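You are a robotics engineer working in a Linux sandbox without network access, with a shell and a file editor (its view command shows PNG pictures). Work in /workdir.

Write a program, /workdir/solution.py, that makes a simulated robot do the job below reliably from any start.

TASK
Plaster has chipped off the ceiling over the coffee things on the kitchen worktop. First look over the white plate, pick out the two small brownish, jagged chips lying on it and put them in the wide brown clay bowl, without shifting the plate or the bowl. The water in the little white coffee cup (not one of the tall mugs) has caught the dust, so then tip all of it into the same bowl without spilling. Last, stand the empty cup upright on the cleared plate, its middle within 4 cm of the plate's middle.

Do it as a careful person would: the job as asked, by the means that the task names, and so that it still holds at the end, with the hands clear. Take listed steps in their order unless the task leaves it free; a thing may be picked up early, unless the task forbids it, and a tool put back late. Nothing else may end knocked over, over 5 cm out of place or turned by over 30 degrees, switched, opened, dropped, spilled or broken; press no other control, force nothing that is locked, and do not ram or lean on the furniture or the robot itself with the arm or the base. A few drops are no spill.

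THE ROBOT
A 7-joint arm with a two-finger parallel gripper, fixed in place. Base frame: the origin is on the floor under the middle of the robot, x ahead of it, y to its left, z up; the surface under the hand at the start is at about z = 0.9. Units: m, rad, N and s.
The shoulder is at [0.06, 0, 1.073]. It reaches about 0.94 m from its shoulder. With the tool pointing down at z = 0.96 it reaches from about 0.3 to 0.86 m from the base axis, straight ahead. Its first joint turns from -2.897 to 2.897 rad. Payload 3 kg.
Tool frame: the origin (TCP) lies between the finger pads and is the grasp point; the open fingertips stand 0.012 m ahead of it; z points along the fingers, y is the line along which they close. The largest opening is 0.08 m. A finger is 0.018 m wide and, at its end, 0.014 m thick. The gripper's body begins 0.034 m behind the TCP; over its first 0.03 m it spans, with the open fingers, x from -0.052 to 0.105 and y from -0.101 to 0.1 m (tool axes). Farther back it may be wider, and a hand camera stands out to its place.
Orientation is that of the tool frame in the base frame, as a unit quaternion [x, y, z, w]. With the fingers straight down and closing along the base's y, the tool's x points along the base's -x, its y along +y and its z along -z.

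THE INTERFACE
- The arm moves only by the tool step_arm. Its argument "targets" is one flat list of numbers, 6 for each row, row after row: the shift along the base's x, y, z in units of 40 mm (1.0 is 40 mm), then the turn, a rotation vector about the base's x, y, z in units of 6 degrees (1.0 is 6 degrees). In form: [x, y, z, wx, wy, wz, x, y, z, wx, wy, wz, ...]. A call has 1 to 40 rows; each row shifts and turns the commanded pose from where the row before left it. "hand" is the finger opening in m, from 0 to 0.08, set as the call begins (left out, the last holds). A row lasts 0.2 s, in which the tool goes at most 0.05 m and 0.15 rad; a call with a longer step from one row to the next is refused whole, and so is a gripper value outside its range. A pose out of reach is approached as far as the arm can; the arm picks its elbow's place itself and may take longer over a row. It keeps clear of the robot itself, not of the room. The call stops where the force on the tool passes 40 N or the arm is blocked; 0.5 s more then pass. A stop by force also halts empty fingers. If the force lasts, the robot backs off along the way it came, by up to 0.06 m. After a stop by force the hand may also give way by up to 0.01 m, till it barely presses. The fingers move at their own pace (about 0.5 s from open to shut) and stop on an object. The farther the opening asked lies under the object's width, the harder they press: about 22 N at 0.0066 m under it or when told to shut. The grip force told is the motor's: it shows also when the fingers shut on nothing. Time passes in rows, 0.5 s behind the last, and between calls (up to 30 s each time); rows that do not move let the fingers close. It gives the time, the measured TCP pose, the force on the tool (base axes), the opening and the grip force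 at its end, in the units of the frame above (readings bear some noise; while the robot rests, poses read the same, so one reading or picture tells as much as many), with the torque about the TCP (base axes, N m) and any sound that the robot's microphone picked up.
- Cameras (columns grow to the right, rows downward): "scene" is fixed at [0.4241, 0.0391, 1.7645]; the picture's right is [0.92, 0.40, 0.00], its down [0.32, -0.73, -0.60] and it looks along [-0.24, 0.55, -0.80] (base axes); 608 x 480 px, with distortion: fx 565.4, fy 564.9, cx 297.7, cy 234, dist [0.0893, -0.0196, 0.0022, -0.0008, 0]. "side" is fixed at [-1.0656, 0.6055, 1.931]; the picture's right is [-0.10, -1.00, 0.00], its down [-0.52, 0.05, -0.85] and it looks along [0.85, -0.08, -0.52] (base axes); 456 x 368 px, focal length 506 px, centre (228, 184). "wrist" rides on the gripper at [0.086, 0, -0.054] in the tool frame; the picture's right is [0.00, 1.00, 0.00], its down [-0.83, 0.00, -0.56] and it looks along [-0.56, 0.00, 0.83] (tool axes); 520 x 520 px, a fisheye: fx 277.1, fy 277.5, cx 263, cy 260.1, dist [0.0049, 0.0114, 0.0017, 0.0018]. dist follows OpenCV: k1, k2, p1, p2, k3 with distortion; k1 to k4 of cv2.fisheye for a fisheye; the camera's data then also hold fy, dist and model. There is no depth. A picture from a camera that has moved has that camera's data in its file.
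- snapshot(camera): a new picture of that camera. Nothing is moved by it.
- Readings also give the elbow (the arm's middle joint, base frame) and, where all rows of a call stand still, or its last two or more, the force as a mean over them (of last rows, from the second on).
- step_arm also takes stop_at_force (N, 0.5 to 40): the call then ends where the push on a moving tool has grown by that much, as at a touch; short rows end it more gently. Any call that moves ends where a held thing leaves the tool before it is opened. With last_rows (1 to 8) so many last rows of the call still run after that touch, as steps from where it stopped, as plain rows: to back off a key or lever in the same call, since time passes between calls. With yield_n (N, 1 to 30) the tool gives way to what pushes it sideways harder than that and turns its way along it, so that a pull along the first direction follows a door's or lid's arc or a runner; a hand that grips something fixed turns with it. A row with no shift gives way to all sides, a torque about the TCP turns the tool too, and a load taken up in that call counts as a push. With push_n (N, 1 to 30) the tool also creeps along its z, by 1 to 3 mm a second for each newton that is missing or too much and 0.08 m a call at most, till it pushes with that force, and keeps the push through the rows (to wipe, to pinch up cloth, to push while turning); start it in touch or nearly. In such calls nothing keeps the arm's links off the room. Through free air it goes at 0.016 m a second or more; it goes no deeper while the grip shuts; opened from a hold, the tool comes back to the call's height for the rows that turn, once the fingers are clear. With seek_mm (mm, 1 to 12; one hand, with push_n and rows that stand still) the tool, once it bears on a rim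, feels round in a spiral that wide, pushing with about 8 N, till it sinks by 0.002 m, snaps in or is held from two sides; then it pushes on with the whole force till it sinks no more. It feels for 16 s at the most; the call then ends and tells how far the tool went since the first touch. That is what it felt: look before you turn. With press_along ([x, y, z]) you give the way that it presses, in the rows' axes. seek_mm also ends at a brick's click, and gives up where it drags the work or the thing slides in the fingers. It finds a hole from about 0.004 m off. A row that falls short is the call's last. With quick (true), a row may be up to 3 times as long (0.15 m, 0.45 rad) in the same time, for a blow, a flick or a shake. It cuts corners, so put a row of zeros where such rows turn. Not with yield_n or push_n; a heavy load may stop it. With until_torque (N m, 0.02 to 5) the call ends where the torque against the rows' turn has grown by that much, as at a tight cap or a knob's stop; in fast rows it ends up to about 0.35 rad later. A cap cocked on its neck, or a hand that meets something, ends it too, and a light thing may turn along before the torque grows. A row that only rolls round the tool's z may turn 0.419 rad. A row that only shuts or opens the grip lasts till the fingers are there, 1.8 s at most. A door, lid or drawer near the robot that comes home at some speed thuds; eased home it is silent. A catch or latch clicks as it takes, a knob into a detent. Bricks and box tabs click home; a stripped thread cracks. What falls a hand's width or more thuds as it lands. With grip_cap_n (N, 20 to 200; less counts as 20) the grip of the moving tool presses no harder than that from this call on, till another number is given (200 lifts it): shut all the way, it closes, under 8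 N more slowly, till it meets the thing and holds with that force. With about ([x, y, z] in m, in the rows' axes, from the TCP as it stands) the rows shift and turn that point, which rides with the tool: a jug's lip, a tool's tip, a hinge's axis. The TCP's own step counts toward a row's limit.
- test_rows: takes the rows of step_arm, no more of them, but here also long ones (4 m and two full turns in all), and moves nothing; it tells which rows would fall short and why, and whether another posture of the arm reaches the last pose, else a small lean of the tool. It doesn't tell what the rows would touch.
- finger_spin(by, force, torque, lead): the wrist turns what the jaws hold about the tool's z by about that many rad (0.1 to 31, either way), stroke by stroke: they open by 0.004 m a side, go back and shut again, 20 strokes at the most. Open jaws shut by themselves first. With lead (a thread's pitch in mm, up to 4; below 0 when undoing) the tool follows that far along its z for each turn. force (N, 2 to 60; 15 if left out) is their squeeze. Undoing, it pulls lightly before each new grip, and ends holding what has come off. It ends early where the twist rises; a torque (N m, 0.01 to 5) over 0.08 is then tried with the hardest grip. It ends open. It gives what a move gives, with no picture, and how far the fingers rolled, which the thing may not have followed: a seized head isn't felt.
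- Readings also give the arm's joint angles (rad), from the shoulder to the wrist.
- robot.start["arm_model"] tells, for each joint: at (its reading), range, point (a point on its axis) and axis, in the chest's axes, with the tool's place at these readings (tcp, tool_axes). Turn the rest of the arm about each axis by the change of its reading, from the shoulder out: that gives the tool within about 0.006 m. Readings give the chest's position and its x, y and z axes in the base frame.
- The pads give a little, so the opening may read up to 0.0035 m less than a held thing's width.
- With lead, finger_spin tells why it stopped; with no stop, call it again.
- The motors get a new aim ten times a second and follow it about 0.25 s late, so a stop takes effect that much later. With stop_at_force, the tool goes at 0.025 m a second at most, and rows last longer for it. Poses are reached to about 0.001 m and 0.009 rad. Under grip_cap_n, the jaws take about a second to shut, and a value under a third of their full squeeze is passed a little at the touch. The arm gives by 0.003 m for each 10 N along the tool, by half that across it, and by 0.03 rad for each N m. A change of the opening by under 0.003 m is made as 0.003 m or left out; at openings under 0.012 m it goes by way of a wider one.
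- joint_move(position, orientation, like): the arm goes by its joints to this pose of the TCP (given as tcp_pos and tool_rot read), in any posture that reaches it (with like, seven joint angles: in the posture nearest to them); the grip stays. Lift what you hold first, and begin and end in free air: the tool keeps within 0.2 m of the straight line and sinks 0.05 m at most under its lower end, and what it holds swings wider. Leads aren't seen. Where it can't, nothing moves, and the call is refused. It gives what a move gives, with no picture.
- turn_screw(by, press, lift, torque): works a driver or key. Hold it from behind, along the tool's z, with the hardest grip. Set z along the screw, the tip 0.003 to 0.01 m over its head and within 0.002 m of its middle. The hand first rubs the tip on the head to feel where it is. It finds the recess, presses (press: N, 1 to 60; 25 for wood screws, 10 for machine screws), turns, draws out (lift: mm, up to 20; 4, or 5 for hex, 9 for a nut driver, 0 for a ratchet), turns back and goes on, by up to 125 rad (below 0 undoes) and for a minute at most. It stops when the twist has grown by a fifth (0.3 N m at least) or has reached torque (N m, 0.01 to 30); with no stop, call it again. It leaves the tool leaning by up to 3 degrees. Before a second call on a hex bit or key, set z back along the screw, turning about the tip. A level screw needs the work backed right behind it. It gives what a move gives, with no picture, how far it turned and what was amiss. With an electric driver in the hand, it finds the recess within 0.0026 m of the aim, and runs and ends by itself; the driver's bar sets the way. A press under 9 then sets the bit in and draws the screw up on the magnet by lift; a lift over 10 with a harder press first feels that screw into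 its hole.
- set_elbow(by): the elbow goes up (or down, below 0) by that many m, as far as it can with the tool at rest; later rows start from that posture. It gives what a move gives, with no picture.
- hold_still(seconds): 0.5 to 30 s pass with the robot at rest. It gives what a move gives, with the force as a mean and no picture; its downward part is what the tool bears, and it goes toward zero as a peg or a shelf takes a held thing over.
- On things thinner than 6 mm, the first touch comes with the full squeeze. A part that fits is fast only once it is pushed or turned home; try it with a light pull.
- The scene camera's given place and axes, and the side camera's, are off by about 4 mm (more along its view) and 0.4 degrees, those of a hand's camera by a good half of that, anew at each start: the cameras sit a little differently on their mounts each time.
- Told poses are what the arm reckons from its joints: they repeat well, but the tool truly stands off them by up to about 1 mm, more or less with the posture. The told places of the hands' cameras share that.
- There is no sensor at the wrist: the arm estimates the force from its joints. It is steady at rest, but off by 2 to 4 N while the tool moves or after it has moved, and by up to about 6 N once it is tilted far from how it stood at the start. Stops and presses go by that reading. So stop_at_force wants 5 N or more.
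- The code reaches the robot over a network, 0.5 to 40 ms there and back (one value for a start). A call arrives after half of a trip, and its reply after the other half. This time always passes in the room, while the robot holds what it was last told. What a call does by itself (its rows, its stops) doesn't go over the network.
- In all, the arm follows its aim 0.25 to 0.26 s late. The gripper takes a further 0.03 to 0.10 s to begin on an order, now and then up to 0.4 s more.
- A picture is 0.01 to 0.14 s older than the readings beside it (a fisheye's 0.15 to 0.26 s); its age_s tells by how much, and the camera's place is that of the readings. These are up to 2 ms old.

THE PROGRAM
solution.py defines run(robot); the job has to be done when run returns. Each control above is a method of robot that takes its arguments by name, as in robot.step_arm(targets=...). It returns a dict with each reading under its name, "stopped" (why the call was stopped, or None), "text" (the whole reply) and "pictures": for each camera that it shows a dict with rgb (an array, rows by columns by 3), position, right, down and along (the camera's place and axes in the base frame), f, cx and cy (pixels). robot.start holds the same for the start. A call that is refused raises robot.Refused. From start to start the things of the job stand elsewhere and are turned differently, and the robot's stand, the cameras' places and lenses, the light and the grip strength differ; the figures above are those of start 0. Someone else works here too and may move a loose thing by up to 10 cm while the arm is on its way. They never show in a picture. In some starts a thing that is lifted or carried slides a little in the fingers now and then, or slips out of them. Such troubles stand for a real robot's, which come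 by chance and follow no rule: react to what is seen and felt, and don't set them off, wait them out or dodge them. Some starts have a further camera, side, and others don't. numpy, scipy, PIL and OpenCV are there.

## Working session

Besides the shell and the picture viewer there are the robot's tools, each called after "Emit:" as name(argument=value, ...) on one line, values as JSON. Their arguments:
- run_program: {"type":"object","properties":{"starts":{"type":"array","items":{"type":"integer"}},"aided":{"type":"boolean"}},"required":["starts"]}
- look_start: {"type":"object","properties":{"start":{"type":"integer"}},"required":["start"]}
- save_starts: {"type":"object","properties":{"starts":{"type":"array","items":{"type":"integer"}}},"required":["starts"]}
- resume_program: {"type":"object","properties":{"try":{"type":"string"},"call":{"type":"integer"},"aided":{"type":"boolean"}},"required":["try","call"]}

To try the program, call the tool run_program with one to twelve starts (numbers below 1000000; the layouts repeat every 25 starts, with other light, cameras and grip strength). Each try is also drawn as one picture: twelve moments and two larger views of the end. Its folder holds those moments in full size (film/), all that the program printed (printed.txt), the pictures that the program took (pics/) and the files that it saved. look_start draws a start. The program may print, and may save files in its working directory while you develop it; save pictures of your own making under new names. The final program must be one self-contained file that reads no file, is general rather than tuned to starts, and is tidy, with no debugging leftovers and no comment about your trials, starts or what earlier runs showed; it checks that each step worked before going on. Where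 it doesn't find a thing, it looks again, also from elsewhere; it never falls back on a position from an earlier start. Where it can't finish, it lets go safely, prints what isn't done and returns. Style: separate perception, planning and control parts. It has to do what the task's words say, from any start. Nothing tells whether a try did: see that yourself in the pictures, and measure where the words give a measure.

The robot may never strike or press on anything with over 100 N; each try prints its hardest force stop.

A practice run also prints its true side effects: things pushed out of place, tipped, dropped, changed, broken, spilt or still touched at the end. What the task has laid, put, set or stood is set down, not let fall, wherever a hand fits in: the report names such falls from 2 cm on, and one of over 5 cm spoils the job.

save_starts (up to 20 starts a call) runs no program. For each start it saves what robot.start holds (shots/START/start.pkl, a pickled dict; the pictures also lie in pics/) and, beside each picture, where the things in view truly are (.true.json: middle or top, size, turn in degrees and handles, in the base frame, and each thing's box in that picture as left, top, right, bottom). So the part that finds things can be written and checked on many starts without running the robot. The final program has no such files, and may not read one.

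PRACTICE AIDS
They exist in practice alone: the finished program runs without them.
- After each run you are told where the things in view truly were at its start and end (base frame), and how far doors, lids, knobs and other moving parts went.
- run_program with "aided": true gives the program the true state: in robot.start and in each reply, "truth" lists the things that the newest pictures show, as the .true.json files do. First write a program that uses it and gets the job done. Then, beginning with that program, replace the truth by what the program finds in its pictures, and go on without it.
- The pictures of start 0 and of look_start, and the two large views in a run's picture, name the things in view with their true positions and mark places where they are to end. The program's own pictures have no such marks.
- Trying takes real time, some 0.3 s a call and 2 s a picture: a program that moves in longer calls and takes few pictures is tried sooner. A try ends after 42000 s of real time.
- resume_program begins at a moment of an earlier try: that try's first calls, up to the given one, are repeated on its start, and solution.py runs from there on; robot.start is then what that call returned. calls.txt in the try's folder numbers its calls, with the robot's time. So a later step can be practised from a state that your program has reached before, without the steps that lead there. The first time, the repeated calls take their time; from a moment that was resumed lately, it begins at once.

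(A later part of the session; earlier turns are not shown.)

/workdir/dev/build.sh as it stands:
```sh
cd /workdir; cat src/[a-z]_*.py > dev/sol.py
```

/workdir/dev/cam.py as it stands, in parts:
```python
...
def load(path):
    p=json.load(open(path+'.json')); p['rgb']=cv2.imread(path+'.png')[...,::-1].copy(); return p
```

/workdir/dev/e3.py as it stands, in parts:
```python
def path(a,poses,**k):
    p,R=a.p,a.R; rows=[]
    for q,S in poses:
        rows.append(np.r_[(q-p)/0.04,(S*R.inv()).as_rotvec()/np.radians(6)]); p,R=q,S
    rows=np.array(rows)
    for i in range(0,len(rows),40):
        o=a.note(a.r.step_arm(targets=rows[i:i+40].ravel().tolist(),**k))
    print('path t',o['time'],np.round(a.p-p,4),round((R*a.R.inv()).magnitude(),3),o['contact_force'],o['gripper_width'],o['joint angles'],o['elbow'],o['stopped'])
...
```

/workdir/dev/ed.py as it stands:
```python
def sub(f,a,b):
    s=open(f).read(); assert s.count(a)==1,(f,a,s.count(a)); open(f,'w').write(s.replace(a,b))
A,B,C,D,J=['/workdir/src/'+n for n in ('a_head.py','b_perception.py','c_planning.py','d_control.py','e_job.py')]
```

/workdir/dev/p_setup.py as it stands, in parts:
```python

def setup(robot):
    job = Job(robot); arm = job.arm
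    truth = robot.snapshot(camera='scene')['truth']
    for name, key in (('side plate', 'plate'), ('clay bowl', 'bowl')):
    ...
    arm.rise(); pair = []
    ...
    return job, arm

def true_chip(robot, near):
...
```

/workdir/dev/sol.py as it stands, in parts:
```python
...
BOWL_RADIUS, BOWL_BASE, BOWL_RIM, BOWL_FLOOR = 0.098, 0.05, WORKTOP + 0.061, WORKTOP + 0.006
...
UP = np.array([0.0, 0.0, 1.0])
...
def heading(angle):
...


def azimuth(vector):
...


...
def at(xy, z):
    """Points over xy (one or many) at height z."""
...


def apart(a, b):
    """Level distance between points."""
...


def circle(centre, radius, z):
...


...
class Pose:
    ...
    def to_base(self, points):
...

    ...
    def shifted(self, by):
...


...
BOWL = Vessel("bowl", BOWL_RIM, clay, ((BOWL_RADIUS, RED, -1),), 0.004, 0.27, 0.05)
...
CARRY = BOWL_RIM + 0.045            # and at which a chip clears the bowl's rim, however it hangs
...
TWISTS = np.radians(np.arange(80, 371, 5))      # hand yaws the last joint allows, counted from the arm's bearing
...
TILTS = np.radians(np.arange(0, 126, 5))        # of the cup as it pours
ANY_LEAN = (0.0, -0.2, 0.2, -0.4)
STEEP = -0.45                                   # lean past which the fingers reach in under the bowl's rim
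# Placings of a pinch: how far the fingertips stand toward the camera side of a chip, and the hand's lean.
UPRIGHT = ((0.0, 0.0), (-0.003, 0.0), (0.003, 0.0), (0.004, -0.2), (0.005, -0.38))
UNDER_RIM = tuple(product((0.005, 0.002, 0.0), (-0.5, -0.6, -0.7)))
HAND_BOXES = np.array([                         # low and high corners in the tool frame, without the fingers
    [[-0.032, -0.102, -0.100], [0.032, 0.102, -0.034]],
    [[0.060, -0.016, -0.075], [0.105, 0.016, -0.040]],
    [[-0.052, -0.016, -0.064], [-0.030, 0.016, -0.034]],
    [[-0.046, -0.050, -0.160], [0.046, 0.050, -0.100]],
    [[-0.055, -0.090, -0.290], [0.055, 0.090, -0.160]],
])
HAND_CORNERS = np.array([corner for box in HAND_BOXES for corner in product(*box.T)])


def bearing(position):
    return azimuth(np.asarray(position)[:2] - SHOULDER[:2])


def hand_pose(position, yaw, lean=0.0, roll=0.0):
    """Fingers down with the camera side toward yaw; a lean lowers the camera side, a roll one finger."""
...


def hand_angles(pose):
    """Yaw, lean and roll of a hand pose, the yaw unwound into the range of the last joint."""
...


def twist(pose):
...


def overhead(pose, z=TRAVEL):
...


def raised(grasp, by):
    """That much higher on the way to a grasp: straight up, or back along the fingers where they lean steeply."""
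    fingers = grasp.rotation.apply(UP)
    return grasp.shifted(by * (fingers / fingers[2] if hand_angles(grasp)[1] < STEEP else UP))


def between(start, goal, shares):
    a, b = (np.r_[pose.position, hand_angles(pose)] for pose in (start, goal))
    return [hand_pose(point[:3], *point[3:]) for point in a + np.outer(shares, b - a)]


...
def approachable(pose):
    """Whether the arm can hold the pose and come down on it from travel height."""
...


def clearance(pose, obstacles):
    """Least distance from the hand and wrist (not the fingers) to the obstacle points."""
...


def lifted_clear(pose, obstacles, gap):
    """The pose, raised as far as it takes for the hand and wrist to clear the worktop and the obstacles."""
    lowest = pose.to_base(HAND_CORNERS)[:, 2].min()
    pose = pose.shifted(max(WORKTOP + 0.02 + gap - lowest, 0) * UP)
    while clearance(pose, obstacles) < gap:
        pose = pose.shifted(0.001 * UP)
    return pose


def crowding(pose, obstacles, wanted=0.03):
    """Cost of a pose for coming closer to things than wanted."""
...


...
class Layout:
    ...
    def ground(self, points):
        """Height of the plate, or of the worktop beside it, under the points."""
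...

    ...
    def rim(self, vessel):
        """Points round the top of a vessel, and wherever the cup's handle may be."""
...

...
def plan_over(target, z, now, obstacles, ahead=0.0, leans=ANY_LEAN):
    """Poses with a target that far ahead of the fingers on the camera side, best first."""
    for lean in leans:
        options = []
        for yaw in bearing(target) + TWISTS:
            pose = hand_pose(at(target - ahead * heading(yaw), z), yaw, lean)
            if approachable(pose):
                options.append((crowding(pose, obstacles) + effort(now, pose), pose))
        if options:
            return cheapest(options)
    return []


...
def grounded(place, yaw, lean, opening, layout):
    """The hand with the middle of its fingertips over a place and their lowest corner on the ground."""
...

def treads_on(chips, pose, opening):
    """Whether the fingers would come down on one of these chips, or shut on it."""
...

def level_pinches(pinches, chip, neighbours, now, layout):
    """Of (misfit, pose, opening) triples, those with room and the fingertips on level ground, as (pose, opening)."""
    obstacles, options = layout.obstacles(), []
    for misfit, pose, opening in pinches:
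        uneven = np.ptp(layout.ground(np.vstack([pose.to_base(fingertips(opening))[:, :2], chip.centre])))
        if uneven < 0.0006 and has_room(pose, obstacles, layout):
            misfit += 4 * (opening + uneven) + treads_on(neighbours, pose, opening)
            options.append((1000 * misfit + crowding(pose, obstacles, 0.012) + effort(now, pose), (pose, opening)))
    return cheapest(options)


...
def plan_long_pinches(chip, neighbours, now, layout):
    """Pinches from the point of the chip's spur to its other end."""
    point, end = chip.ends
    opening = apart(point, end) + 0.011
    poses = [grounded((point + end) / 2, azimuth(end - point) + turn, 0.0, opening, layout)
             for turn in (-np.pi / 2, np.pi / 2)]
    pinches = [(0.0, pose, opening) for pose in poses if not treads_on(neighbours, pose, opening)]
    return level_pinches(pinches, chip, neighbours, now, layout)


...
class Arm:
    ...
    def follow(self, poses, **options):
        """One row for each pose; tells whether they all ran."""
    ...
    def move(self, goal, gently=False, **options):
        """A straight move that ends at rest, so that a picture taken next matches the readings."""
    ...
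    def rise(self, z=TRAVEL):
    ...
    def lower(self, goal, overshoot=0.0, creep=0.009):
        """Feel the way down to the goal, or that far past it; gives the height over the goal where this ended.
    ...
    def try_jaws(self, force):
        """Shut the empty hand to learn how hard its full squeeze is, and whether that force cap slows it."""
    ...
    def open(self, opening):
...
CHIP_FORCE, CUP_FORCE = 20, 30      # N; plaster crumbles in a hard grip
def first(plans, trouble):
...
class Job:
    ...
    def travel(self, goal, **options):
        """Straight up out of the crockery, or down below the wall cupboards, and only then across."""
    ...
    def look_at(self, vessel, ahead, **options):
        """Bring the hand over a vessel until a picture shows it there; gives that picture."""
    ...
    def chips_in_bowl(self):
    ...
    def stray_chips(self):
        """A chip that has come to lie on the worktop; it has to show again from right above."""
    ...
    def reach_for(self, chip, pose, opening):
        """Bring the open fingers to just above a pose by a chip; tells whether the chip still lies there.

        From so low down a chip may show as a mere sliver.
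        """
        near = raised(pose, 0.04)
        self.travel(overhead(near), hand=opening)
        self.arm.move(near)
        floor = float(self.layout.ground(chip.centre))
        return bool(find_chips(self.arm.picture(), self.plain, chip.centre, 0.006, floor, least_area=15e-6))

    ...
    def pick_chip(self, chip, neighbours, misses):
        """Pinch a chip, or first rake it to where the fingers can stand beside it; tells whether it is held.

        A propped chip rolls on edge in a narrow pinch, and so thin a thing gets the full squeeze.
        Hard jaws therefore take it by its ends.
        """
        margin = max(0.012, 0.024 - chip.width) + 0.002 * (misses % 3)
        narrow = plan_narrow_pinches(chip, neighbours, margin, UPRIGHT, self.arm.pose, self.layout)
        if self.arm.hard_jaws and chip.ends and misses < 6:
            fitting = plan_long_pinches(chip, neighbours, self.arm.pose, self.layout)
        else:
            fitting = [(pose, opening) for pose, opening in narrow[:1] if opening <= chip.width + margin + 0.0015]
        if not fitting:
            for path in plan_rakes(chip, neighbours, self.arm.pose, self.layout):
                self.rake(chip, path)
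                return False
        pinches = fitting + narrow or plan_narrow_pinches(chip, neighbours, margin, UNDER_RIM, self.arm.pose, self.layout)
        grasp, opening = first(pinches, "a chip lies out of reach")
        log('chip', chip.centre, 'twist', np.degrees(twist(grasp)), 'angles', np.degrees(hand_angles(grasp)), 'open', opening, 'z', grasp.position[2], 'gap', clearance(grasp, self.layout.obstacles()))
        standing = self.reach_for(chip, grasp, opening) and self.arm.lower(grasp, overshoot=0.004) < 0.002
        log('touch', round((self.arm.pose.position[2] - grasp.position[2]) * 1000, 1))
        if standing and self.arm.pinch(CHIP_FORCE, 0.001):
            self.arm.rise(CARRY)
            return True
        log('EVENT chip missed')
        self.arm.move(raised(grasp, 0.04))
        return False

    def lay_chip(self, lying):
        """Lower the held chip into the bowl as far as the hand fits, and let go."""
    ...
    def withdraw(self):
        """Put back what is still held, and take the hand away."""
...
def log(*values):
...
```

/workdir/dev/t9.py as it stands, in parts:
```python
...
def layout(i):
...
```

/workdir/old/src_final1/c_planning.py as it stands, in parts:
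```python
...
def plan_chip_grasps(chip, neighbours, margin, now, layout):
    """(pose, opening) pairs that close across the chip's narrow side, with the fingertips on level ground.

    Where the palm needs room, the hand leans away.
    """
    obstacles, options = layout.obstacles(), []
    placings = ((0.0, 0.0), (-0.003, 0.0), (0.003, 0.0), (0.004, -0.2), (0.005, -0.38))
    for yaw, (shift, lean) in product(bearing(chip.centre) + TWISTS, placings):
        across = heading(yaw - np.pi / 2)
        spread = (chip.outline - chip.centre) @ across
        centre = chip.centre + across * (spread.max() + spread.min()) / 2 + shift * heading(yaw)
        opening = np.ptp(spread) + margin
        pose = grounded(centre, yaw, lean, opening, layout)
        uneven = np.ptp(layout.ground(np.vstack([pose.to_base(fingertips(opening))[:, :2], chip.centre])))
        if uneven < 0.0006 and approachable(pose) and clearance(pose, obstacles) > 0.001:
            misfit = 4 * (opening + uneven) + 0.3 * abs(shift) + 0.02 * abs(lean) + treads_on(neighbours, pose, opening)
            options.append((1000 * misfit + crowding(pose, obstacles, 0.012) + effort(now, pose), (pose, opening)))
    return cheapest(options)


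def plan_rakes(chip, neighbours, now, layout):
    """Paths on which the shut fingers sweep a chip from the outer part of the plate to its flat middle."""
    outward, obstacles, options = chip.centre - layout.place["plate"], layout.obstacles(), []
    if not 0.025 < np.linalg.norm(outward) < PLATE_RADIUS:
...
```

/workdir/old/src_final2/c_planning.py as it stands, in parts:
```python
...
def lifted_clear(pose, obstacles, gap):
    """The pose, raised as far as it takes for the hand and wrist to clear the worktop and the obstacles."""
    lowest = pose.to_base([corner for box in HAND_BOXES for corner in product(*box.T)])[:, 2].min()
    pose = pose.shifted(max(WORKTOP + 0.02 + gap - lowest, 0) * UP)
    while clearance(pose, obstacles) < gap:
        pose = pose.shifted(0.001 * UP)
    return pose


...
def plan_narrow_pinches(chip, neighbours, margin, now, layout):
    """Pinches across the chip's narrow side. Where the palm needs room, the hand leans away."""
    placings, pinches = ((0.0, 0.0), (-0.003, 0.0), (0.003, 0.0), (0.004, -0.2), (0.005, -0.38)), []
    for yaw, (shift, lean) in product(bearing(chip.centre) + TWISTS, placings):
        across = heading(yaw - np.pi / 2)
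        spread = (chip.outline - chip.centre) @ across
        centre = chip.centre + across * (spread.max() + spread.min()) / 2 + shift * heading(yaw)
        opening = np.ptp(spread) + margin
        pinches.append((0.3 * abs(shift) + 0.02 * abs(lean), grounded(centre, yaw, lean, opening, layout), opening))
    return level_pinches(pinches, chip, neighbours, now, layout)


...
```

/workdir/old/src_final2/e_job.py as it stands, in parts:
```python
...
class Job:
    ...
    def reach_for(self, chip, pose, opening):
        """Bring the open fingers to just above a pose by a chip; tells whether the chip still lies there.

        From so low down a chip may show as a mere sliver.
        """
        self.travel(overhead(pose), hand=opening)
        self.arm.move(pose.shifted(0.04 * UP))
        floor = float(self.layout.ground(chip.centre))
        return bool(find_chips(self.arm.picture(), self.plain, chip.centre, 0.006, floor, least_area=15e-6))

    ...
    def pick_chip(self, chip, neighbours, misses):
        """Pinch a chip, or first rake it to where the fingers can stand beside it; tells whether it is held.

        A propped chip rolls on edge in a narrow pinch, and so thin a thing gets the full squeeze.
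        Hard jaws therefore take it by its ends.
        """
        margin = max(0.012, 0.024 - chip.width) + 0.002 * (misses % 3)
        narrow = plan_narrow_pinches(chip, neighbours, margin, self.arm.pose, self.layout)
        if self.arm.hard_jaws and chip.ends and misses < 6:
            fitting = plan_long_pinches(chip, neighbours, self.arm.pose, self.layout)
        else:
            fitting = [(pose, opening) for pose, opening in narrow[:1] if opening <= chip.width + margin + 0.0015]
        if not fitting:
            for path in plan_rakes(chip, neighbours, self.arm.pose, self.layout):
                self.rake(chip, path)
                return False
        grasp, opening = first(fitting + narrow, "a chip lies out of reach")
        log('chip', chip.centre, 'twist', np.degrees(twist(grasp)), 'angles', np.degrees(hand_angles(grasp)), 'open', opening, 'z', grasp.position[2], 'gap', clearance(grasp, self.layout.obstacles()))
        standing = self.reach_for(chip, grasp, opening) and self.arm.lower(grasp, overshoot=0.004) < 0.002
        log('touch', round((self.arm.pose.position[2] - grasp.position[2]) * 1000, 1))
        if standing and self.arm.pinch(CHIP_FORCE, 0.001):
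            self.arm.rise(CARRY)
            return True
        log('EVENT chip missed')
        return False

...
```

```bash
cd /workdir && cat > dev/p31.py <<'E'

def run(robot):
    job = Job(robot); arm = job.arm; L = job.layout
    def where(name):
        return np.array([t for t in robot.snapshot(camera='scene')['truth'] if t['name'] == name][0]['centre'][:2])
    L.place['plate'] = where('side plate'); L.place['bowl'] = where('clay bowl')
    yaw = np.radians(30)
    for lean in (-0.5, -0.7, -0.85):
        b = where('clay bowl')
        P = lambda d: grounded(b - d * heading(yaw), yaw, lean, 0.03, L)
        arm.rise(); arm.move(overhead(P(0.125)), hand=0.03); arm.move(P(0.125).shifted(0.03 * UP))
        h = arm.lower(P(0.125), overshoot=0.005, creep=0.02)
        print('lean', lean, 'touch', round(h * 1000, 1), arm.reading['stopped'])
        for d in np.arange(0.112, 0.07, -0.003):
            arm.follow([P(d).shifted((h + 0.002) * UP)] * 2)
            moved = apart(where('clay bowl'), b)
            print('   d', round(d * 1000), 'model gap', round(1000 * clearance(P(d), L.rim(BOWL)), 1), 'moved', round(moved * 1000, 1), arm.reading['contact_force'])
            if moved > 0.0012: break
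        arm.move(P(0.125).shifted(0.01 * UP))
    arm.rise()
E
cat dev/sol.py dev/p_setup.py dev/p31.py > solution.py; sed -i 's/yaw = np.radians(30)/yaw = np.radians(385)/' solution.py; python - <<'E'
import sys; sys.path.insert(0,'/workdir/dev')
from sol import *
b=np.array([.487,.517]); c=b-.11*heading(np.radians(385)); print(c, np.degrees(twist(hand_pose(at(c,1),np.radians(385)))))
E
```

```text
[0.38730614 0.47051199] 329.82395197166977
```

Emit:
resume_program(try="091_start720", call=61, aided=true)

```text
start 720: the program ran to its end; ended at 172 s after 83 calls; force stops 0; side effects: none; picture: runs/093_start720/film.png
truly, at the start (base frame, m): plaster flake middle [0.179, 0.461, 0.91], turned 0.0 degrees; clay bowl middle [0.487, 0.517, 0.931], turned 68.0 degrees; plaster flake middle [0.24, 0.5, 0.91], turned 1.0 degrees; coffee cup middle [0.049, 0.454, 0.926], turned -164.0 degrees; side plate middle [0.21, 0.48, 0.908], turned 0.0 degrees
truly, at the end (base frame, m): plaster flake middle [0.393, 0.562, 0.902], turned -68.0 degrees; clay bowl middle [0.492, 0.52, 0.931], turned 68.0 degrees; plaster flake middle [0.502, 0.518, 0.909], turned 41.0 degrees; coffee cup middle [0.049, 0.454, 0.926], turned -164.0 degrees; side plate middle [0.209, 0.476, 0.908], turned 3.0 degrees; mug middle [0.346, 0.758, 0.947], turned 10.0 degrees; crock lid middle [0.455, 0.78, 1.086], turned 0.0 degrees; storage crock middle [0.455, 0.78, 0.985], turned 0.0 degrees; oven timer dial middle [0.456, 0.23, 0.785], turned to -0.0 degrees (shut 0.0, open 270.0); mug middle [0.275, 0.849, 0.947], turned -20.0 degrees; mug middle [0.175, 0.831, 0.947], turned 80.0 degrees; jug lid middle [0.63, 0.81, 1.043], turned 0.0 degrees; patterned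 jug middle [0.615, 0.805, 0.962], turned -160.0 degrees
truly, parts that move: oven timer dial turns from 0 (shut) to 270 (open) degrees: -0 at the start, -0 to -0 on the way, -0 at the end
lean -0.5 touch 0.7 stopped in row 23: the force on the tool changed by as much as was asked; the commanded pose now lies on the row's line, as far along as the tool got
   d 112 model gap 6.1 moved 0.0 [0.7, -2.0, 0.7]
   d 109 model gap 3.1 moved 0.0 [1.1, -2.4, -0.5]
   d 106 model gap 0.5 moved 0.0 [0.5, -0.3, -0.5]
   d 103 model gap -2.2 moved 0.0 [-0.8, -0.6, -0.4]
   d 100 model gap -3.7 moved 0.0 [-0.4, -0.3, -0.8]
   d 97 model gap -5.2 moved 0.0 [-0.6, -0.3, 0.3]
   d 94 model gap -6.6 moved 0.0 [-0.2, -2.1, -0.2]
   d 91 model gap -8.1 moved 0.0 [-0.6, -1.4, -0.1]
   d 88 model gap -9.5 moved 2.2 [-1.3, -1.9, 0.3]
lean -0.7 touch 0.7 stopped in row 24: the force on the tool changed by as much as was asked; the commanded pose now lies on the row's line, as far along as the tool got
   d 112 model gap 15.0 moved 0.0 [-0.3, -1.6, -1.0]
   d 109 model gap 12.0 moved 0.0 [0.0, -0.8, 0.0]
   d 106 model gap 9.0 moved 0.0 [0.0, -2.2, -0.9]
   d 103 model gap 6.0 moved 0.0 [-0.8, -1.6, -0.4]
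   d 100 model gap 3.0 moved 0.0 [-1.0, -1.2, -0.3]
   d 97 model gap 0.4 moved 0.0 [-0.7, -1.0, 0.1]
   d 94 model gap -1.5 moved 0.0 [0.4, -1.8, 0.7]
   d 91 model gap -3.4 moved 0.0 [-0.4, -2.4, -0.1]
   d 88 model gap -5.4 moved 0.0 [-1.0, -1.9, 0.8]
   d 85 model gap -7.3 moved 0.0 [-0.5, -2.9, -0.6]
   d 82 model gap -9.2 moved 0.0 [0.0, -1.1, 0.9]
   d 79 model gap -11.2 moved 1.4 [-2.0, -1.9, -1.2]
lean -0.85 touch 11.5 stopped in row 7: the force on the tool changed by as much as was asked; the commanded pose now lies on the row's line, as far along as the tool got
   d 112 model gap 21.9 moved 0.0 [-1.4, -1.2, -0.5]
   d 109 model gap 18.9 moved 0.0 [-0.3, -1.9, 1.1]
   d 106 model gap 15.9 moved 0.0 [-0.4, -2.1, 0.5]
   d 103 model gap 12.9 moved 0.0 [0.7, -1.6, -0.7]
   d 100 model gap 9.9 moved 0.0 [-0.6, -1.2, 0.1]
   d 97 model gap 6.9 moved 0.0 [0.5, -1.2, -0.5]
   d 94 model gap 3.9 moved 0.0 [-0.1, -0.9, -0.7]
   d 91 model gap 0.9 moved 0.0 [-1.4, -0.8, -0.4]
   d 88 model gap -1.5 moved 2.2 [-1.1, -2.8, -1.6]
```

```bash
cd /workdir && cp old/src_final2/c_planning.py old/src_final2/e_job.py src/ && cat > /tmp/e2.py <<'E'
import sys; sys.path.insert(0,'/workdir/dev')
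from ed import *
sub(C,'''ANY_LEAN = (0.0, -0.2, 0.2, -0.4)
''','''ANY_LEAN = (0.0, -0.2, 0.2, -0.4)
STEEP = -0.45                                   # lean past which the fingers reach in under the bowl's rim
PALM_BEVEL = 0.012                              # by which the palm's edge over the fingers stays inside its box
''')
sub(C,'''])


def bearing(position):''','''])
HAND_CORNERS = np.array([corner for box in HAND_BOXES for corner in product(*box.T)])


def bearing(position):''')
sub(C,'''def between(start, goal, shares):''','''def raised(grasp, by):
    """That much higher on the way to a grasp: straight up, or back along the fingers where they lean steeply."""
    fingers = grasp.rotation.apply(UP)
    return grasp.shifted(by * (fingers / fingers[2] if hand_angles(grasp)[1] < STEEP else UP))


def between(start, goal, shares):''')
sub(C,'''    lowest = pose.to_base([corner for box in HAND_BOXES for corner in product(*box.T)])[:, 2].min()
''','''    lowest = pose.to_base(HAND_CORNERS)[:, 2].min()
''')
sub(C,'''def level_pinches(pinches, chip, neighbours, now, layout):''','''def straddle(chip, yaw, shift, lean, margin, layout):
    """The hand with a finger on either side of a chip, shifted toward its camera side, and its opening."""
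    across = heading(yaw - np.pi / 2)
    spread = (chip.outline - chip.centre) @ across
    centre = chip.centre + across * (spread.max() + spread.min()) / 2 + shift * heading(yaw)
    opening = np.ptp(spread) + margin
    return grounded(centre, yaw, lean, opening, layout), opening


def level_pinches(pinches, chip, neighbours, obstacles, now, layout):''')
sub(C,'''    obstacles, options = layout.obstacles(), []
    for misfit, pose, opening in pinches:''','''    options = []
    for misfit, pose, opening in pinches:''')
sub(C,'''    placings, pinches = ((0.0, 0.0), (-0.003, 0.0), (0.003, 0.0), (0.004, -0.2), (0.005, -0.38)), []
    for yaw, (shift, lean) in product(bearing(chip.centre) + TWISTS, placings):
        across = heading(yaw - np.pi / 2)
        spread = (chip.outline - chip.centre) @ across
        centre = chip.centre + across * (spread.max() + spread.min()) / 2 + shift * heading(yaw)
        opening = np.ptp(spread) + margin
        pinches.append((0.3 * abs(shift) + 0.02 * abs(lean), grounded(centre, yaw, lean, opening, layout), opening))
    return level_pinches(pinches, chip, neighbours, now, layout)
''','''    placings = ((0.0, 0.0), (-0.003, 0.0), (0.003, 0.0), (0.004, -0.2), (0.005, -0.38))
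    pinches = [(0.3 * abs(shift) + 0.02 * abs(lean), *straddle(chip, yaw, shift, lean, margin, layout))
               for yaw, (shift, lean) in product(bearing(chip.centre) + TWISTS, placings)]
    return level_pinches(pinches, chip, neighbours, layout.obstacles(), now, layout)


def plan_steep_pinches(chip, neighbours, now, layout):
    """Pinches that reach in under the bowl's rim for a chip on the worktop."""
    bowl, pinches = layout.place["bowl"], []
    obstacles = np.concatenate([layout.obstacles(without=(BOWL,)), circle(bowl, BOWL_RADIUS - PALM_BEVEL, BOWL_RIM)])
    for turn, lean in product(np.radians(np.arange(-20, 21, 5)), (-0.5, -0.6, -0.7)):
        pose, opening = straddle(chip, azimuth(bowl - chip.centre) + turn, 0.007, lean, 0.02, layout)
        corners, near = pose.to_base(HAND_CORNERS), raised(pose, 0.04)
        if (corners[:, 2] > layout.ground(corners) + 0.002).all() and approachable(near):
            pinches.append((0.1 * abs(lean) + 0.001 * crowding(near, obstacles, 0.012), pose, opening))
    return level_pinches(pinches, chip, neighbours, obstacles, now, layout)
''')
sub(C,'''if not treads_on(neighbours, pose, opening)]
    return level_pinches(pinches, chip, neighbours, now, layout)''','''if not treads_on(neighbours, pose, opening)]
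    return level_pinches(pinches, chip, neighbours, layout.obstacles(), now, layout)''')
sub(J,'''        self.travel(overhead(pose), hand=opening)
        self.arm.move(pose.shifted(0.04 * UP))
''','''        near = raised(pose, 0.04)
        self.travel(overhead(near), hand=opening)
        self.arm.move(near)
''')
sub(J,'''        grasp, opening = first(fitting + narrow, "a chip lies out of reach")
''','''        pinches = fitting + narrow or plan_steep_pinches(chip, neighbours, self.arm.pose, self.layout)
        grasp, opening = first(pinches, "a chip lies out of reach")
''')
sub(J,'''        log('EVENT chip missed')
        return False
''','''        log('EVENT chip missed')
        self.arm.move(raised(grasp, 0.04))
        return False
''')
E
python /tmp/e2.py && sh dev/build.sh && cat > dev/p32.py <<'E'

def run(robot):
    job, arm = setup(robot); L = job.layout
    arm.try_jaws(CHIP_FORCE)
    def tr(name):
        return [x for x in robot.snapshot(camera='scene')['truth'] if x['name'] == name]
    rng = np.random.default_rng(SEED)
    for i in range(N):
        job.look_at(BOWL, 0.015); bowl = L.place['bowl']
        chips = job.stray_chips()
        if not chips: print('none seen'); break
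        t = true_chip(robot, chips[0].centre)
        try:
            held = job.pick_chip(chips[0], [], 0)
        except Slipped:
            print('slipped'); continue
        except Trouble as e:
            print('trouble', e, apart(chips[0].centre, bowl)); break
        print(i, 'd', round(1000 * float(apart(chips[0].centre, bowl))), 'true d', round(1000 * float(apart(t['centre'], bowl))), 'yaw', t['yaw'], 'tilt', t['tilt'], 'lean', hand_angles(arm.pose)[1].round(2), 'held', held, 'w', arm.opening,
              'bowl', tr('clay bowl')[0]['centre'][:2], 'plate', tr('side plate')[0]['centre'][:2])
        if not held: continue
        try:
            if i == N - 1:
                job.lay_chip(job.chips_in_bowl()); break
            yaw = azimuth(bowl - L.place['plate']) + rng.uniform(-0.6, 0.6)
            goal = grounded(bowl - rng.uniform(0.097, 0.11) * heading(yaw), yaw, -0.5, 0.02, L).shifted(0.006 * UP)
            job.travel(overhead(raised(goal, 0.04), CARRY)); arm.move(raised(goal, 0.04)); arm.move(goal)
            arm.open(0.04); arm.move(raised(goal, 0.04))
        except Slipped:
            print('slipped')
    job.withdraw()
E
(cat dev/sol.py dev/p_setup.py; echo "SEED, N = 0, 8"; cat dev/p32.py) > solution.py
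```

```text
(no output)
```

Emit:
resume_program(try="091_start720", call=61, aided=true)

```text
start 720: the program ran to its end; ended at 317 s after 124 calls; force stops 0; side effects: none; picture: runs/094_start720/film.png
truly, at the start (base frame, m): plaster flake middle [0.179, 0.461, 0.91], turned 0.0 degrees; clay bowl middle [0.487, 0.517, 0.931], turned 68.0 degrees; plaster flake middle [0.24, 0.5, 0.91], turned 1.0 degrees; coffee cup middle [0.049, 0.454, 0.926], turned -164.0 degrees; side plate middle [0.21, 0.48, 0.908], turned 0.0 degrees
truly, at the end (base frame, m): plaster flake middle [0.393, 0.562, 0.902], turned -68.0 degrees; clay bowl middle [0.487, 0.517, 0.931], turned 68.0 degrees; plaster flake middle [0.497, 0.515, 0.909], turned 40.0 degrees; coffee cup middle [0.049, 0.454, 0.926], turned -164.0 degrees; side plate middle [0.211, 0.479, 0.908], turned 0.0 degrees
truly, parts that move: oven timer dial turns from 0 (shut) to 270 (open) degrees: -0 at the start, -0 to -0 on the way, -0 at the end
0 d 103 true d 102 yaw -68.0 tilt 14 lean -0.5 held False w 0.0338 bowl [0.487, 0.517] plate [0.211, 0.479]
1 d 106 true d 105 yaw -68.0 tilt 14 lean -0.5 held False w 0.0331 bowl [0.487, 0.517] plate [0.211, 0.479]
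2 d 106 true d 105 yaw -68.0 tilt 14 lean -0.5 held False w 0.0338 bowl [0.487, 0.517] plate [0.211, 0.479]
3 d 106 true d 105 yaw -68.0 tilt 14 lean -0.5 held False w 0.0338 bowl [0.487, 0.517] plate [0.211, 0.479]
4 d 106 true d 105 yaw -68.0 tilt 14 lean -0.51 held False w 0.0329 bowl [0.487, 0.517] plate [0.211, 0.479]
5 d 106 true d 105 yaw -68.0 tilt 14 lean -0.5 held False w 0.0329 bowl [0.487, 0.517] plate [0.211, 0.479]
6 d 106 true d 105 yaw -68.0 tilt 14 lean -0.5 held False w 0.0329 bowl [0.487, 0.517] plate [0.211, 0.479]
7 d 106 true d 105 yaw -68.0 tilt 14 lean -0.51 held False w 0.0336 bowl [0.487, 0.517] plate [0.211, 0.479]
```

```bash
cd /workdir && grep -n -A7 "^chip " runs/094_start720/log.txt | cut -c1-200 | head -20; ls runs/094_start720/pics | head -40 | tr '\n' ' '
```

```text
17:chip [0.3906 0.5584] twist 267.7982795844222 angles [327.0574 -28.6479  -0.    ] open 0.03407062742943007 z 0.9148458205901223 gap -0.006399601213062232
18-  rows 34 [0.3729, 0.5695, 1.0303] err [-0.3  0.1  0.3] F [0.5, -1.3, -1.0] w 0.0338 0.0 q [0.456, 0.609, 0.958, 1.6, -0.953, 1.487, -0.949] el [0.2271, 0.157, 1.305] 
19-  rows 5 [0.3732, 0.5694, 0.9546] err [-0.   0.  -0.2] F [0.8, -0.8, -0.4] w 0.0338 0.1 q [0.471, 0.703, 0.913, 1.66, -1.037, 1.396, -0.86] el [0.247, 0.169, 1.2812] 
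20-touch 39.8
21-EVENT chip missed
22-  rows 3 [0.3732, 0.5695, 0.9547] err [-0.   0.1 -0.1] F [0.8, -0.8, -0.3] w 0.0338 0.1 q [0.471, 0.703, 0.913, 1.66, -1.037, 1.396, -0.86] el [0.247, 0.169, 1.2812] 
23-  rows 8 [0.3733, 0.5689, 1.0299] err [ 0.1 -0.6 -0.1] F [0.1, 0.0, 0.2] w 0.0338 0.1 q [0.456, 0.606, 0.956, 1.602, -0.951, 1.484, -0.951] el [0.2269, 0.157, 1.3058] 
24-  rows 8 [0.4736, 0.5263, 1.0296] err [ 0.5 -0.4 -0.4] F [-0.2, -0.1, -0.9] w 0.0338 0.0 q [0.061, 0.709, 1.108, 1.581, -0.651, 1.271, -1.272] el [0.2891, 0.0879, 1.2889] 
--
29:chip [0.3908 0.5586] twist 262.519002097541 angles [321.7751 -28.6479  -0.    ] open 0.033539972710361105 z 0.9148458205901223 gap -0.006033204180194596
30-  rows 33 [0.3741, 0.5708, 1.0298] err [-0.3 -0.2 -0.2] F [1.3, -0.6, -0.3] w 0.0331 0.0 q [0.45, 0.668, 1.002, 1.543, -0.972, 1.564, -0.873] el [0.238, 0.1631, 1.2931] 
31-  rows 5 [0.3745, 0.571, 0.9542] err [ 0.1 -0.  -0.6] F [0.9, 0.1, 0.8] w 0.0331 0.1 q [0.469, 0.757, 0.951, 1.604, -1.052, 1.473, -0.785] el [0.254, 0.1741, 1.269] 
32-touch 39.4
33-EVENT chip missed
34-  rows 3 [0.3743, 0.571, 0.9555] err [-0.1 -0.   0.7] F [0.1, -0.5, 0.8] w 0.0331 0.0 q [0.469, 0.757, 0.951, 1.604, -1.051, 1.475, -0.785] el [0.2539, 0.1741, 1.27] 
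35-  rows 8 [0.3743, 0.5711, 1.0297] err [ 0.   0.1 -0.3] F [0.6, 0.3, -0.8] w 0.0331 0.0 q [0.447, 0.679, 1.016, 1.539, -0.991, 1.578, -0.864] el [0.2389, 0.164, 1.2911] 
36-  rows 8 [0.4769, 0.5262, 1.0306] err [ 0.4 -0.2  0.6] F [-0.8, -0.9, -0.4] w 0.0331 0.1 q [0.028, 0.768, 1.18, 1.567, -0.728, 1.309, -1.148] el [0.3, 0.0829, 1.2792] 
--
41:chip [0.3906 0.5582] twist 262.713142966192 angles [321.9672 -28.6479  -0.    ] open 0.03345731361057472 z 0.9148458205901223 gap -0.006014713246100131
42-  rows 33 [0.374, 0.5708, 1.0304] err [-0.3 -0.   0.4] F [-1.1, -2.0, 0.8] w 0.0338 0.2 q [0.415, 0.712, 1.072, 1.538, -1.026, 1.602, -0.852] el [0.2471, 0.1619, 1.287] 
076_wrist.json 076_wrist.png 077_scene.json 077_scene.png 080_wrist.json 080_wrist.png 083_wrist.json 083_wrist.png 092_wrist.json 092_wrist.png 094_wrist.json 094_wrist.png 096_wrist.json 096_wrist.png 097_wrist.json 097_wrist.png 101_wrist.json 101_wrist.png 103_scene.json 103_scene.png 104_scene.json 104_scene.png 107_wrist.json 107_wrist.png 110_wrist.json 110_wrist.png 112_wrist.json 112_wrist.png 113_wrist.json 113_wrist.png 117_wrist.json 117_wrist.png 119_scene.json 119_scene.png 120_scene.json 120_scene.png 123_wrist.json 123_wrist.png 126_wrist.json 126_wrist.png 
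```

View /workdir/runs/094_start720/pics/101_wrist.png

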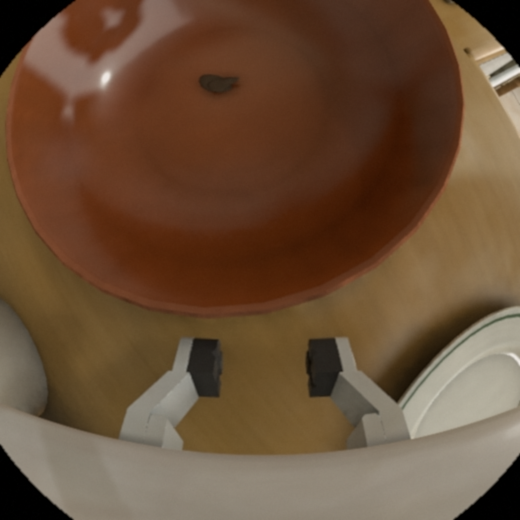

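```bash
cd /workdir && sed -n '/^def find_chips/,/^def find_handle/p' src/b_perception.py; sed -n 1,75p src/b_perception.py
```

```text
def find_chips(picture, plain, centre, radius, floor, least_area=50e-6):
    """Small brown patches within a radius of the centre, on a surface at the given height."""
    step = 0.0006
    places = grid(centre, radius + 0.02, step)
    layers = picture.sample(at(places, floor + CHIP_HEIGHT / 2))
    light, warm, red = (cv2.GaussianBlur(layers[k], (0, 0), 1) - plain[k] for k in (LIGHT, WARM, RED))
    brown = (abs(warm - 0.33) < 0.17) & (red > 0.03) & (red < 0.075 + 0.4 * warm) & (light < -0.1) & (layers[SEEN] > 0)
    speck = cv2.getStructuringElement(cv2.MORPH_ELLIPSE, (7, 7))
    count, labels = cv2.connectedComponents(cv2.morphologyEx(brown.astype(np.uint8), cv2.MORPH_OPEN, speck))
    _, shades = cv2.connectedComponents((light < -0.65).astype(np.uint8))
    chips = []
    for label in range(1, count):
        patch = places[labels == label]
        middle = patch.mean(axis=0)
        sized = least_area < len(patch) * step ** 2 < 450e-6 and apart(patch, middle).max() < 0.02
        if sized and apart(middle, centre) < radius:
            outline = cv2.convexHull(patch.astype(np.float32))[:, 0]
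            dark = places[(shades > 0) & (shades == np.median(shades[labels == label]))]
            chips.append(Chip(middle, outline, spur_ends(dark, middle, outline)))
    return chips


def is_bare(picture, plain, plate):
    """Whether nothing dark, not even crumbs, lies on the plate inside its coloured ring."""
    step, radius = 0.0006, 0.075
    places = grid(plate, radius, step)
    layers = picture.sample(at(places, WELL_FLOOR))
    dark = (layers[LIGHT] < plain[LIGHT] - 0.8) & (layers[SEEN] > 0) & (apart(places, plate) < radius)
    return dark.sum() * step ** 2 < 15e-6


def wood_around(picture, plain, place):
    """Share of the ground around a place that is bare wooden worktop."""
    layers = picture.sample(at(place + np.multiply.outer((0.017, 0.022), heading(AROUND).T), WORKTOP))
    warm, red = layers[WARM] - plain[WARM], layers[RED] - plain[RED]
    return float(np.mean((warm > 0.5) & (red < 0.45 * warm) & (layers[SEEN] > 0)))


def shows_water(picture, cup, rim):
    """Whether the inside of the cup is bluer at the bottom than just under the rim."""
    bottom = picture.sample(at(grid(cup, 0.012, 0.001), rim - 0.04))
    wall = picture.sample(circle(cup, CUP_RADIUS - 0.004, rim - 0.009)[None])
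    tint = np.median(bottom, axis=(1, 2)) - np.median(wall, axis=(1, 2))
    log('tint', round(tint[WARM] + 2 * tint[RED], 3))
    return tint[WARM] + 2 * tint[RED] < -0.06


def find_handle(picture, cup, rim):

# ---------------------------------------------------------------- perception

LIGHT, WARM, RED, SEEN = range(4)


class Picture:
    """A calibrated picture, sampled at points of the base frame.

    Its layers are log brightness, log red over blue, log red over green, and whether a pixel shows the room.
    """

    def __init__(self, data, tool=None, opening=FULL_OPENING, offset=np.zeros(3)):
        self.data = data
        self.tool = tool
        self.position = np.array(data["position"], float)
        self.axes = np.array([data["right"], data["down"], data["along"]], float)
        rgb = cv2.GaussianBlur(np.asarray(data["rgb"], np.float32), (0, 0), 0.7)
        red, green, blue = cv2.split(np.log(rgb + 6))
        seen = (cv2.erode(rgb.max(axis=2), np.ones((3, 3))) > 3).astype(np.float32)
        if tool is not None:
            self._hide_hand(seen, opening)
            self.position += tool.rotation.apply(offset)
        self.layers = cv2.merge([green, red - blue, red - green, seen])

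    def _hide_hand(self, seen, opening):
        half = opening / 2
        parts = [[(x, y, z) for x, z in ((0.029, -0.034), (-0.05, -0.034), (0.029, -0.09)) for y in (y0, y0 + 0.04)]
                 for y0 in np.arange(-0.12, 0.1, 0.04)]
        for side in (-1, 1):
            tip = product((-0.012, 0.012), (half - 0.002, half + 0.016), (FINGERTIP + 0.002, -0.012))
            root = product((-0.012, 0.016), (half + 0.01, half + 0.036), (-0.034,))
            parts.append([(x, side * y, z) for x, y, z in (*tip, *root)])
        for part in parts:
            corners = self.project(self.tool.to_base(part)).round().astype(np.int32)
            cv2.fillConvexPoly(seen, cv2.convexHull(corners), 0)

    def project(self, points):
        x, y, z = np.moveaxis((np.asarray(points) - self.position) @ self.axes.T, -1, 0)
        k = self.data.get("dist")
        if self.data.get("model") == "fisheye":
            r = np.hypot(x, y) + 1e-9
            angle = np.arctan2(r, z)
            scale = angle * np.polyval([*k[3::-1], 1], angle ** 2) / r
            u, v = x * scale, y * scale
        else:
            depth = np.maximum(z, 0.7 * np.hypot(x, y) + 1e-6)
            u, v = x / depth, y / depth
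            if k is not None:
                r2 = u * u + v * v
                scale = np.polyval([k[4], k[1], k[0], 1], r2)
                u, v = (u * scale + 2 * k[2] * u * v + k[3] * (r2 + 2 * u * u),
                        v * scale + 2 * k[3] * u * v + k[2] * (r2 + 2 * v * v))
        f = self.data["f"]
        return np.stack([f * u + self.data["cx"], self.data.get("fy", f) * v + self.data["cy"]], axis=-1)

    def rays(self):
        """Direction of each pixel of the hand camera's fisheye, in the base frame."""
        rows, columns = np.indices(self.layers.shape[:2])
        u, v = (columns - self.data["cx"]) / self.data["f"], (rows - self.data["cy"]) / self.data["fy"]
        angles = np.linspace(0, 1.6, 200)
        r = np.hypot(u, v) + 1e-9
        angle = np.interp(r, angles * np.polyval([*self.data["dist"][3::-1], 1], angles ** 2), angles)
        return np.dstack([u / r * np.sin(angle), v / r * np.sin(angle), np.cos(angle)]) @ self.axes

    def sample(self, points):
        """The layers at a two-dimensional array of points, as [layer, row, column]."""
        pixels = self.project(points).astype(np.float32)
        values = cv2.remap(self.layers, pixels, None, cv2.INTER_LINEAR, borderMode=cv2.BORDER_REPLICATE)
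        inside = ((pixels > 0) & (pixels < np.array(self.layers.shape[1::-1]) - 1)).all(axis=-1)
        values[..., SEEN] = inside & (values[..., SEEN] > 0.99)
        return np.moveaxis(values, -1, 0).copy()


def grid(centre, half, step):
```

```bash
cd /workdir && cat > /tmp/e3.py <<'E'
import sys; sys.path.insert(0,'/workdir/dev')
from ed import *
sub(C,'''def raised(grasp, by):
    """That much higher on the way to a grasp: straight up, or back along the fingers where they lean steeply."""
    fingers = grasp.rotation.apply(UP)
    return grasp.shifted(by * (fingers / fingers[2] if hand_angles(grasp)[1] < STEEP else UP))
''','''def is_steep(grasp):
    """Whether the fingers lean so far as to reach in under the bowl's rim."""
    return hand_angles(grasp)[1] < -0.45


def raised(grasp, by):
    """That much higher on the way to a grasp: straight up, or back along the fingers if it is steep."""
    fingers = grasp.rotation.apply(UP)
    return grasp.shifted(by * (fingers / fingers[2] if is_steep(grasp) else UP))


def approach(grasp):
    """The pose for a last look at a chip; before a steep grasp, so far back that the rim doesn't hide it."""
    return raised(grasp, 0.11 if is_steep(grasp) else 0.04)
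''')
sub(C,'''STEEP = -0.45                                   # lean past which the fingers reach in under the bowl's rim
''','')
sub(C,'''        corners, near = pose.to_base(HAND_CORNERS), raised(pose, 0.04)
        if (corners[:, 2] > layout.ground(corners) + 0.002).all() and approachable(near):
            pinches.append((0.1 * abs(lean) + 0.001 * crowding(near, obstacles, 0.012), pose, opening))
''','''        corners, way = pose.to_base(HAND_CORNERS), between(approach(pose), pose, (0, 0.3, 0.6))
        off_ground = (corners[:, 2] > layout.ground(corners) + 0.002).all()
        if off_ground and all(approachable(step) and clearance(step, obstacles) > 0.001 for step in way):
            pinches.append((0.1 * abs(lean), pose, opening))
''')
sub(J,'''        near = raised(pose, 0.04)
        self.travel(overhead(near), hand=opening)
        self.arm.move(near)
''','''        self.travel(overhead(approach(pose)), hand=opening)
        self.arm.move(approach(pose))
''')
sub(J,'''        self.arm.move(raised(grasp, 0.04))
''','''        self.arm.move(approach(grasp))
''')
E
python /tmp/e3.py && sh dev/build.sh && (cat dev/sol.py dev/p_setup.py; echo "SEED, N = 0, 8"; cat dev/p32.py) > solution.py
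```

```text
(no output)
```

Emit:
resume_program(try="091_start720", call=61, aided=true)

```text
start 720: the program ran to its end; ended at 449 s after 173 calls; force stops 0; side effects: none; picture: runs/095_start720/film.png
truly, at the start (base frame, m): plaster flake middle [0.179, 0.461, 0.91], turned 0.0 degrees; clay bowl middle [0.487, 0.517, 0.931], turned 68.0 degrees; plaster flake middle [0.24, 0.5, 0.91], turned 1.0 degrees; coffee cup middle [0.049, 0.454, 0.926], turned -164.0 degrees; side plate middle [0.21, 0.48, 0.908], turned 0.0 degrees
truly, at the end (base frame, m): plaster flake middle [0.374, 0.492, 0.903], turned 17.0 degrees; clay bowl middle [0.489, 0.518, 0.931], turned 67.0 degrees; plaster flake middle [0.499, 0.516, 0.909], turned 40.0 degrees; coffee cup middle [0.049, 0.454, 0.926], turned -164.0 degrees; side plate middle [0.211, 0.479, 0.908], turned 0.0 degrees
truly, parts that move: oven timer dial turns from 0 (shut) to 270 (open) degrees: -0 at the start, -0 to -0 on the way, -0 at the end
0 d 103 true d 102 yaw -68.0 tilt 14 lean -0.5 held True w 0.0145 bowl [0.487, 0.517] plate [0.211, 0.479]
1 d 111 true d 112 yaw -9.0 tilt 14 lean -0.5 held False w 0.0007 bowl [0.487, 0.517] plate [0.211, 0.479]
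2 d 97 true d 100 yaw -5.0 tilt 173 lean -0.6 held True w 0.0182 bowl [0.489, 0.518] plate [0.211, 0.479]
3 d 107 true d 110 yaw -39.0 tilt 173 lean -0.5 held True w 0.0179 bowl [0.489, 0.518] plate [0.211, 0.479]
4 d 117 true d 119 yaw 18.0 tilt 173 lean -0.5 held True w 0.0161 bowl [0.489, 0.518] plate [0.211, 0.479]
5 d 115 true d 117 yaw 16.0 tilt 178 lean -0.5 held True w 0.0163 bowl [0.489, 0.518] plate [0.211, 0.479]
6 d 118 true d 119 yaw 17.0 tilt 173 lean -0.38 held False w 0.026 bowl [0.489, 0.518] plate [0.211, 0.479]
7 d 118 true d 119 yaw 17.0 tilt 173 lean -0.37 held False w 0.0244 bowl [0.489, 0.518] plate [0.211, 0.479]
```

```bash
cd /workdir && grep -A4 "^chip " runs/095_start720/log.txt | cut -c1-150 | tail -6; python - <<'E'
import json,glob
for f in sorted(glob.glob('runs/095_start720/pics/*_wrist.json'))[-3:]:
    print(f, json.load(open(f))['position'])
E
cp $(ls runs/095_start720/pics/*_wrist.png | tail -1) /tmp/last.png
```

```text
--
chip [0.3745 0.4946] twist 310.02894036704316 angles [367.5532 -21.7724  -0.    ] open 0.024791675363488985 z 0.914482259851635 gap 0.0012191008289559
  rows 24 [0.3932, 0.4926, 1.0301] err [-0.  -0.   0.3] F [0.8, -1.6, 0.0] w 0.0244 0.1 q [0.667, 0.284, 0.382, 1.796, -0.236, 1.253, -0.562] el [0.16
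  rows 21 [0.3746, 0.4952, 1.03] err [-0.4  0.3  0. ] F [-0.5, -1.7, -0.3] w 0.0244 0.0 q [0.572, 0.077, 0.494, 2.164, -0.513, 0.738, -1.861] el [0.11
  rows 5 [0.3748, 0.4951, 0.9545] err [-0.2  0.2  0. ] F [-0.6, -1.3, -0.3] w 0.0244 0.2 q [0.649, 0.208, 0.398, 2.201, -0.688, 0.611, -1.702] el [0.1
touch 40.0
runs/095_start720/pics/258_wrist.json [0.3295, 0.5008, 1.0853]
runs/095_start720/pics/259_wrist.json [0.3295, 0.5008, 1.0853]
runs/095_start720/pics/264_wrist.json [0.4338, 0.502, 1.0381]
```

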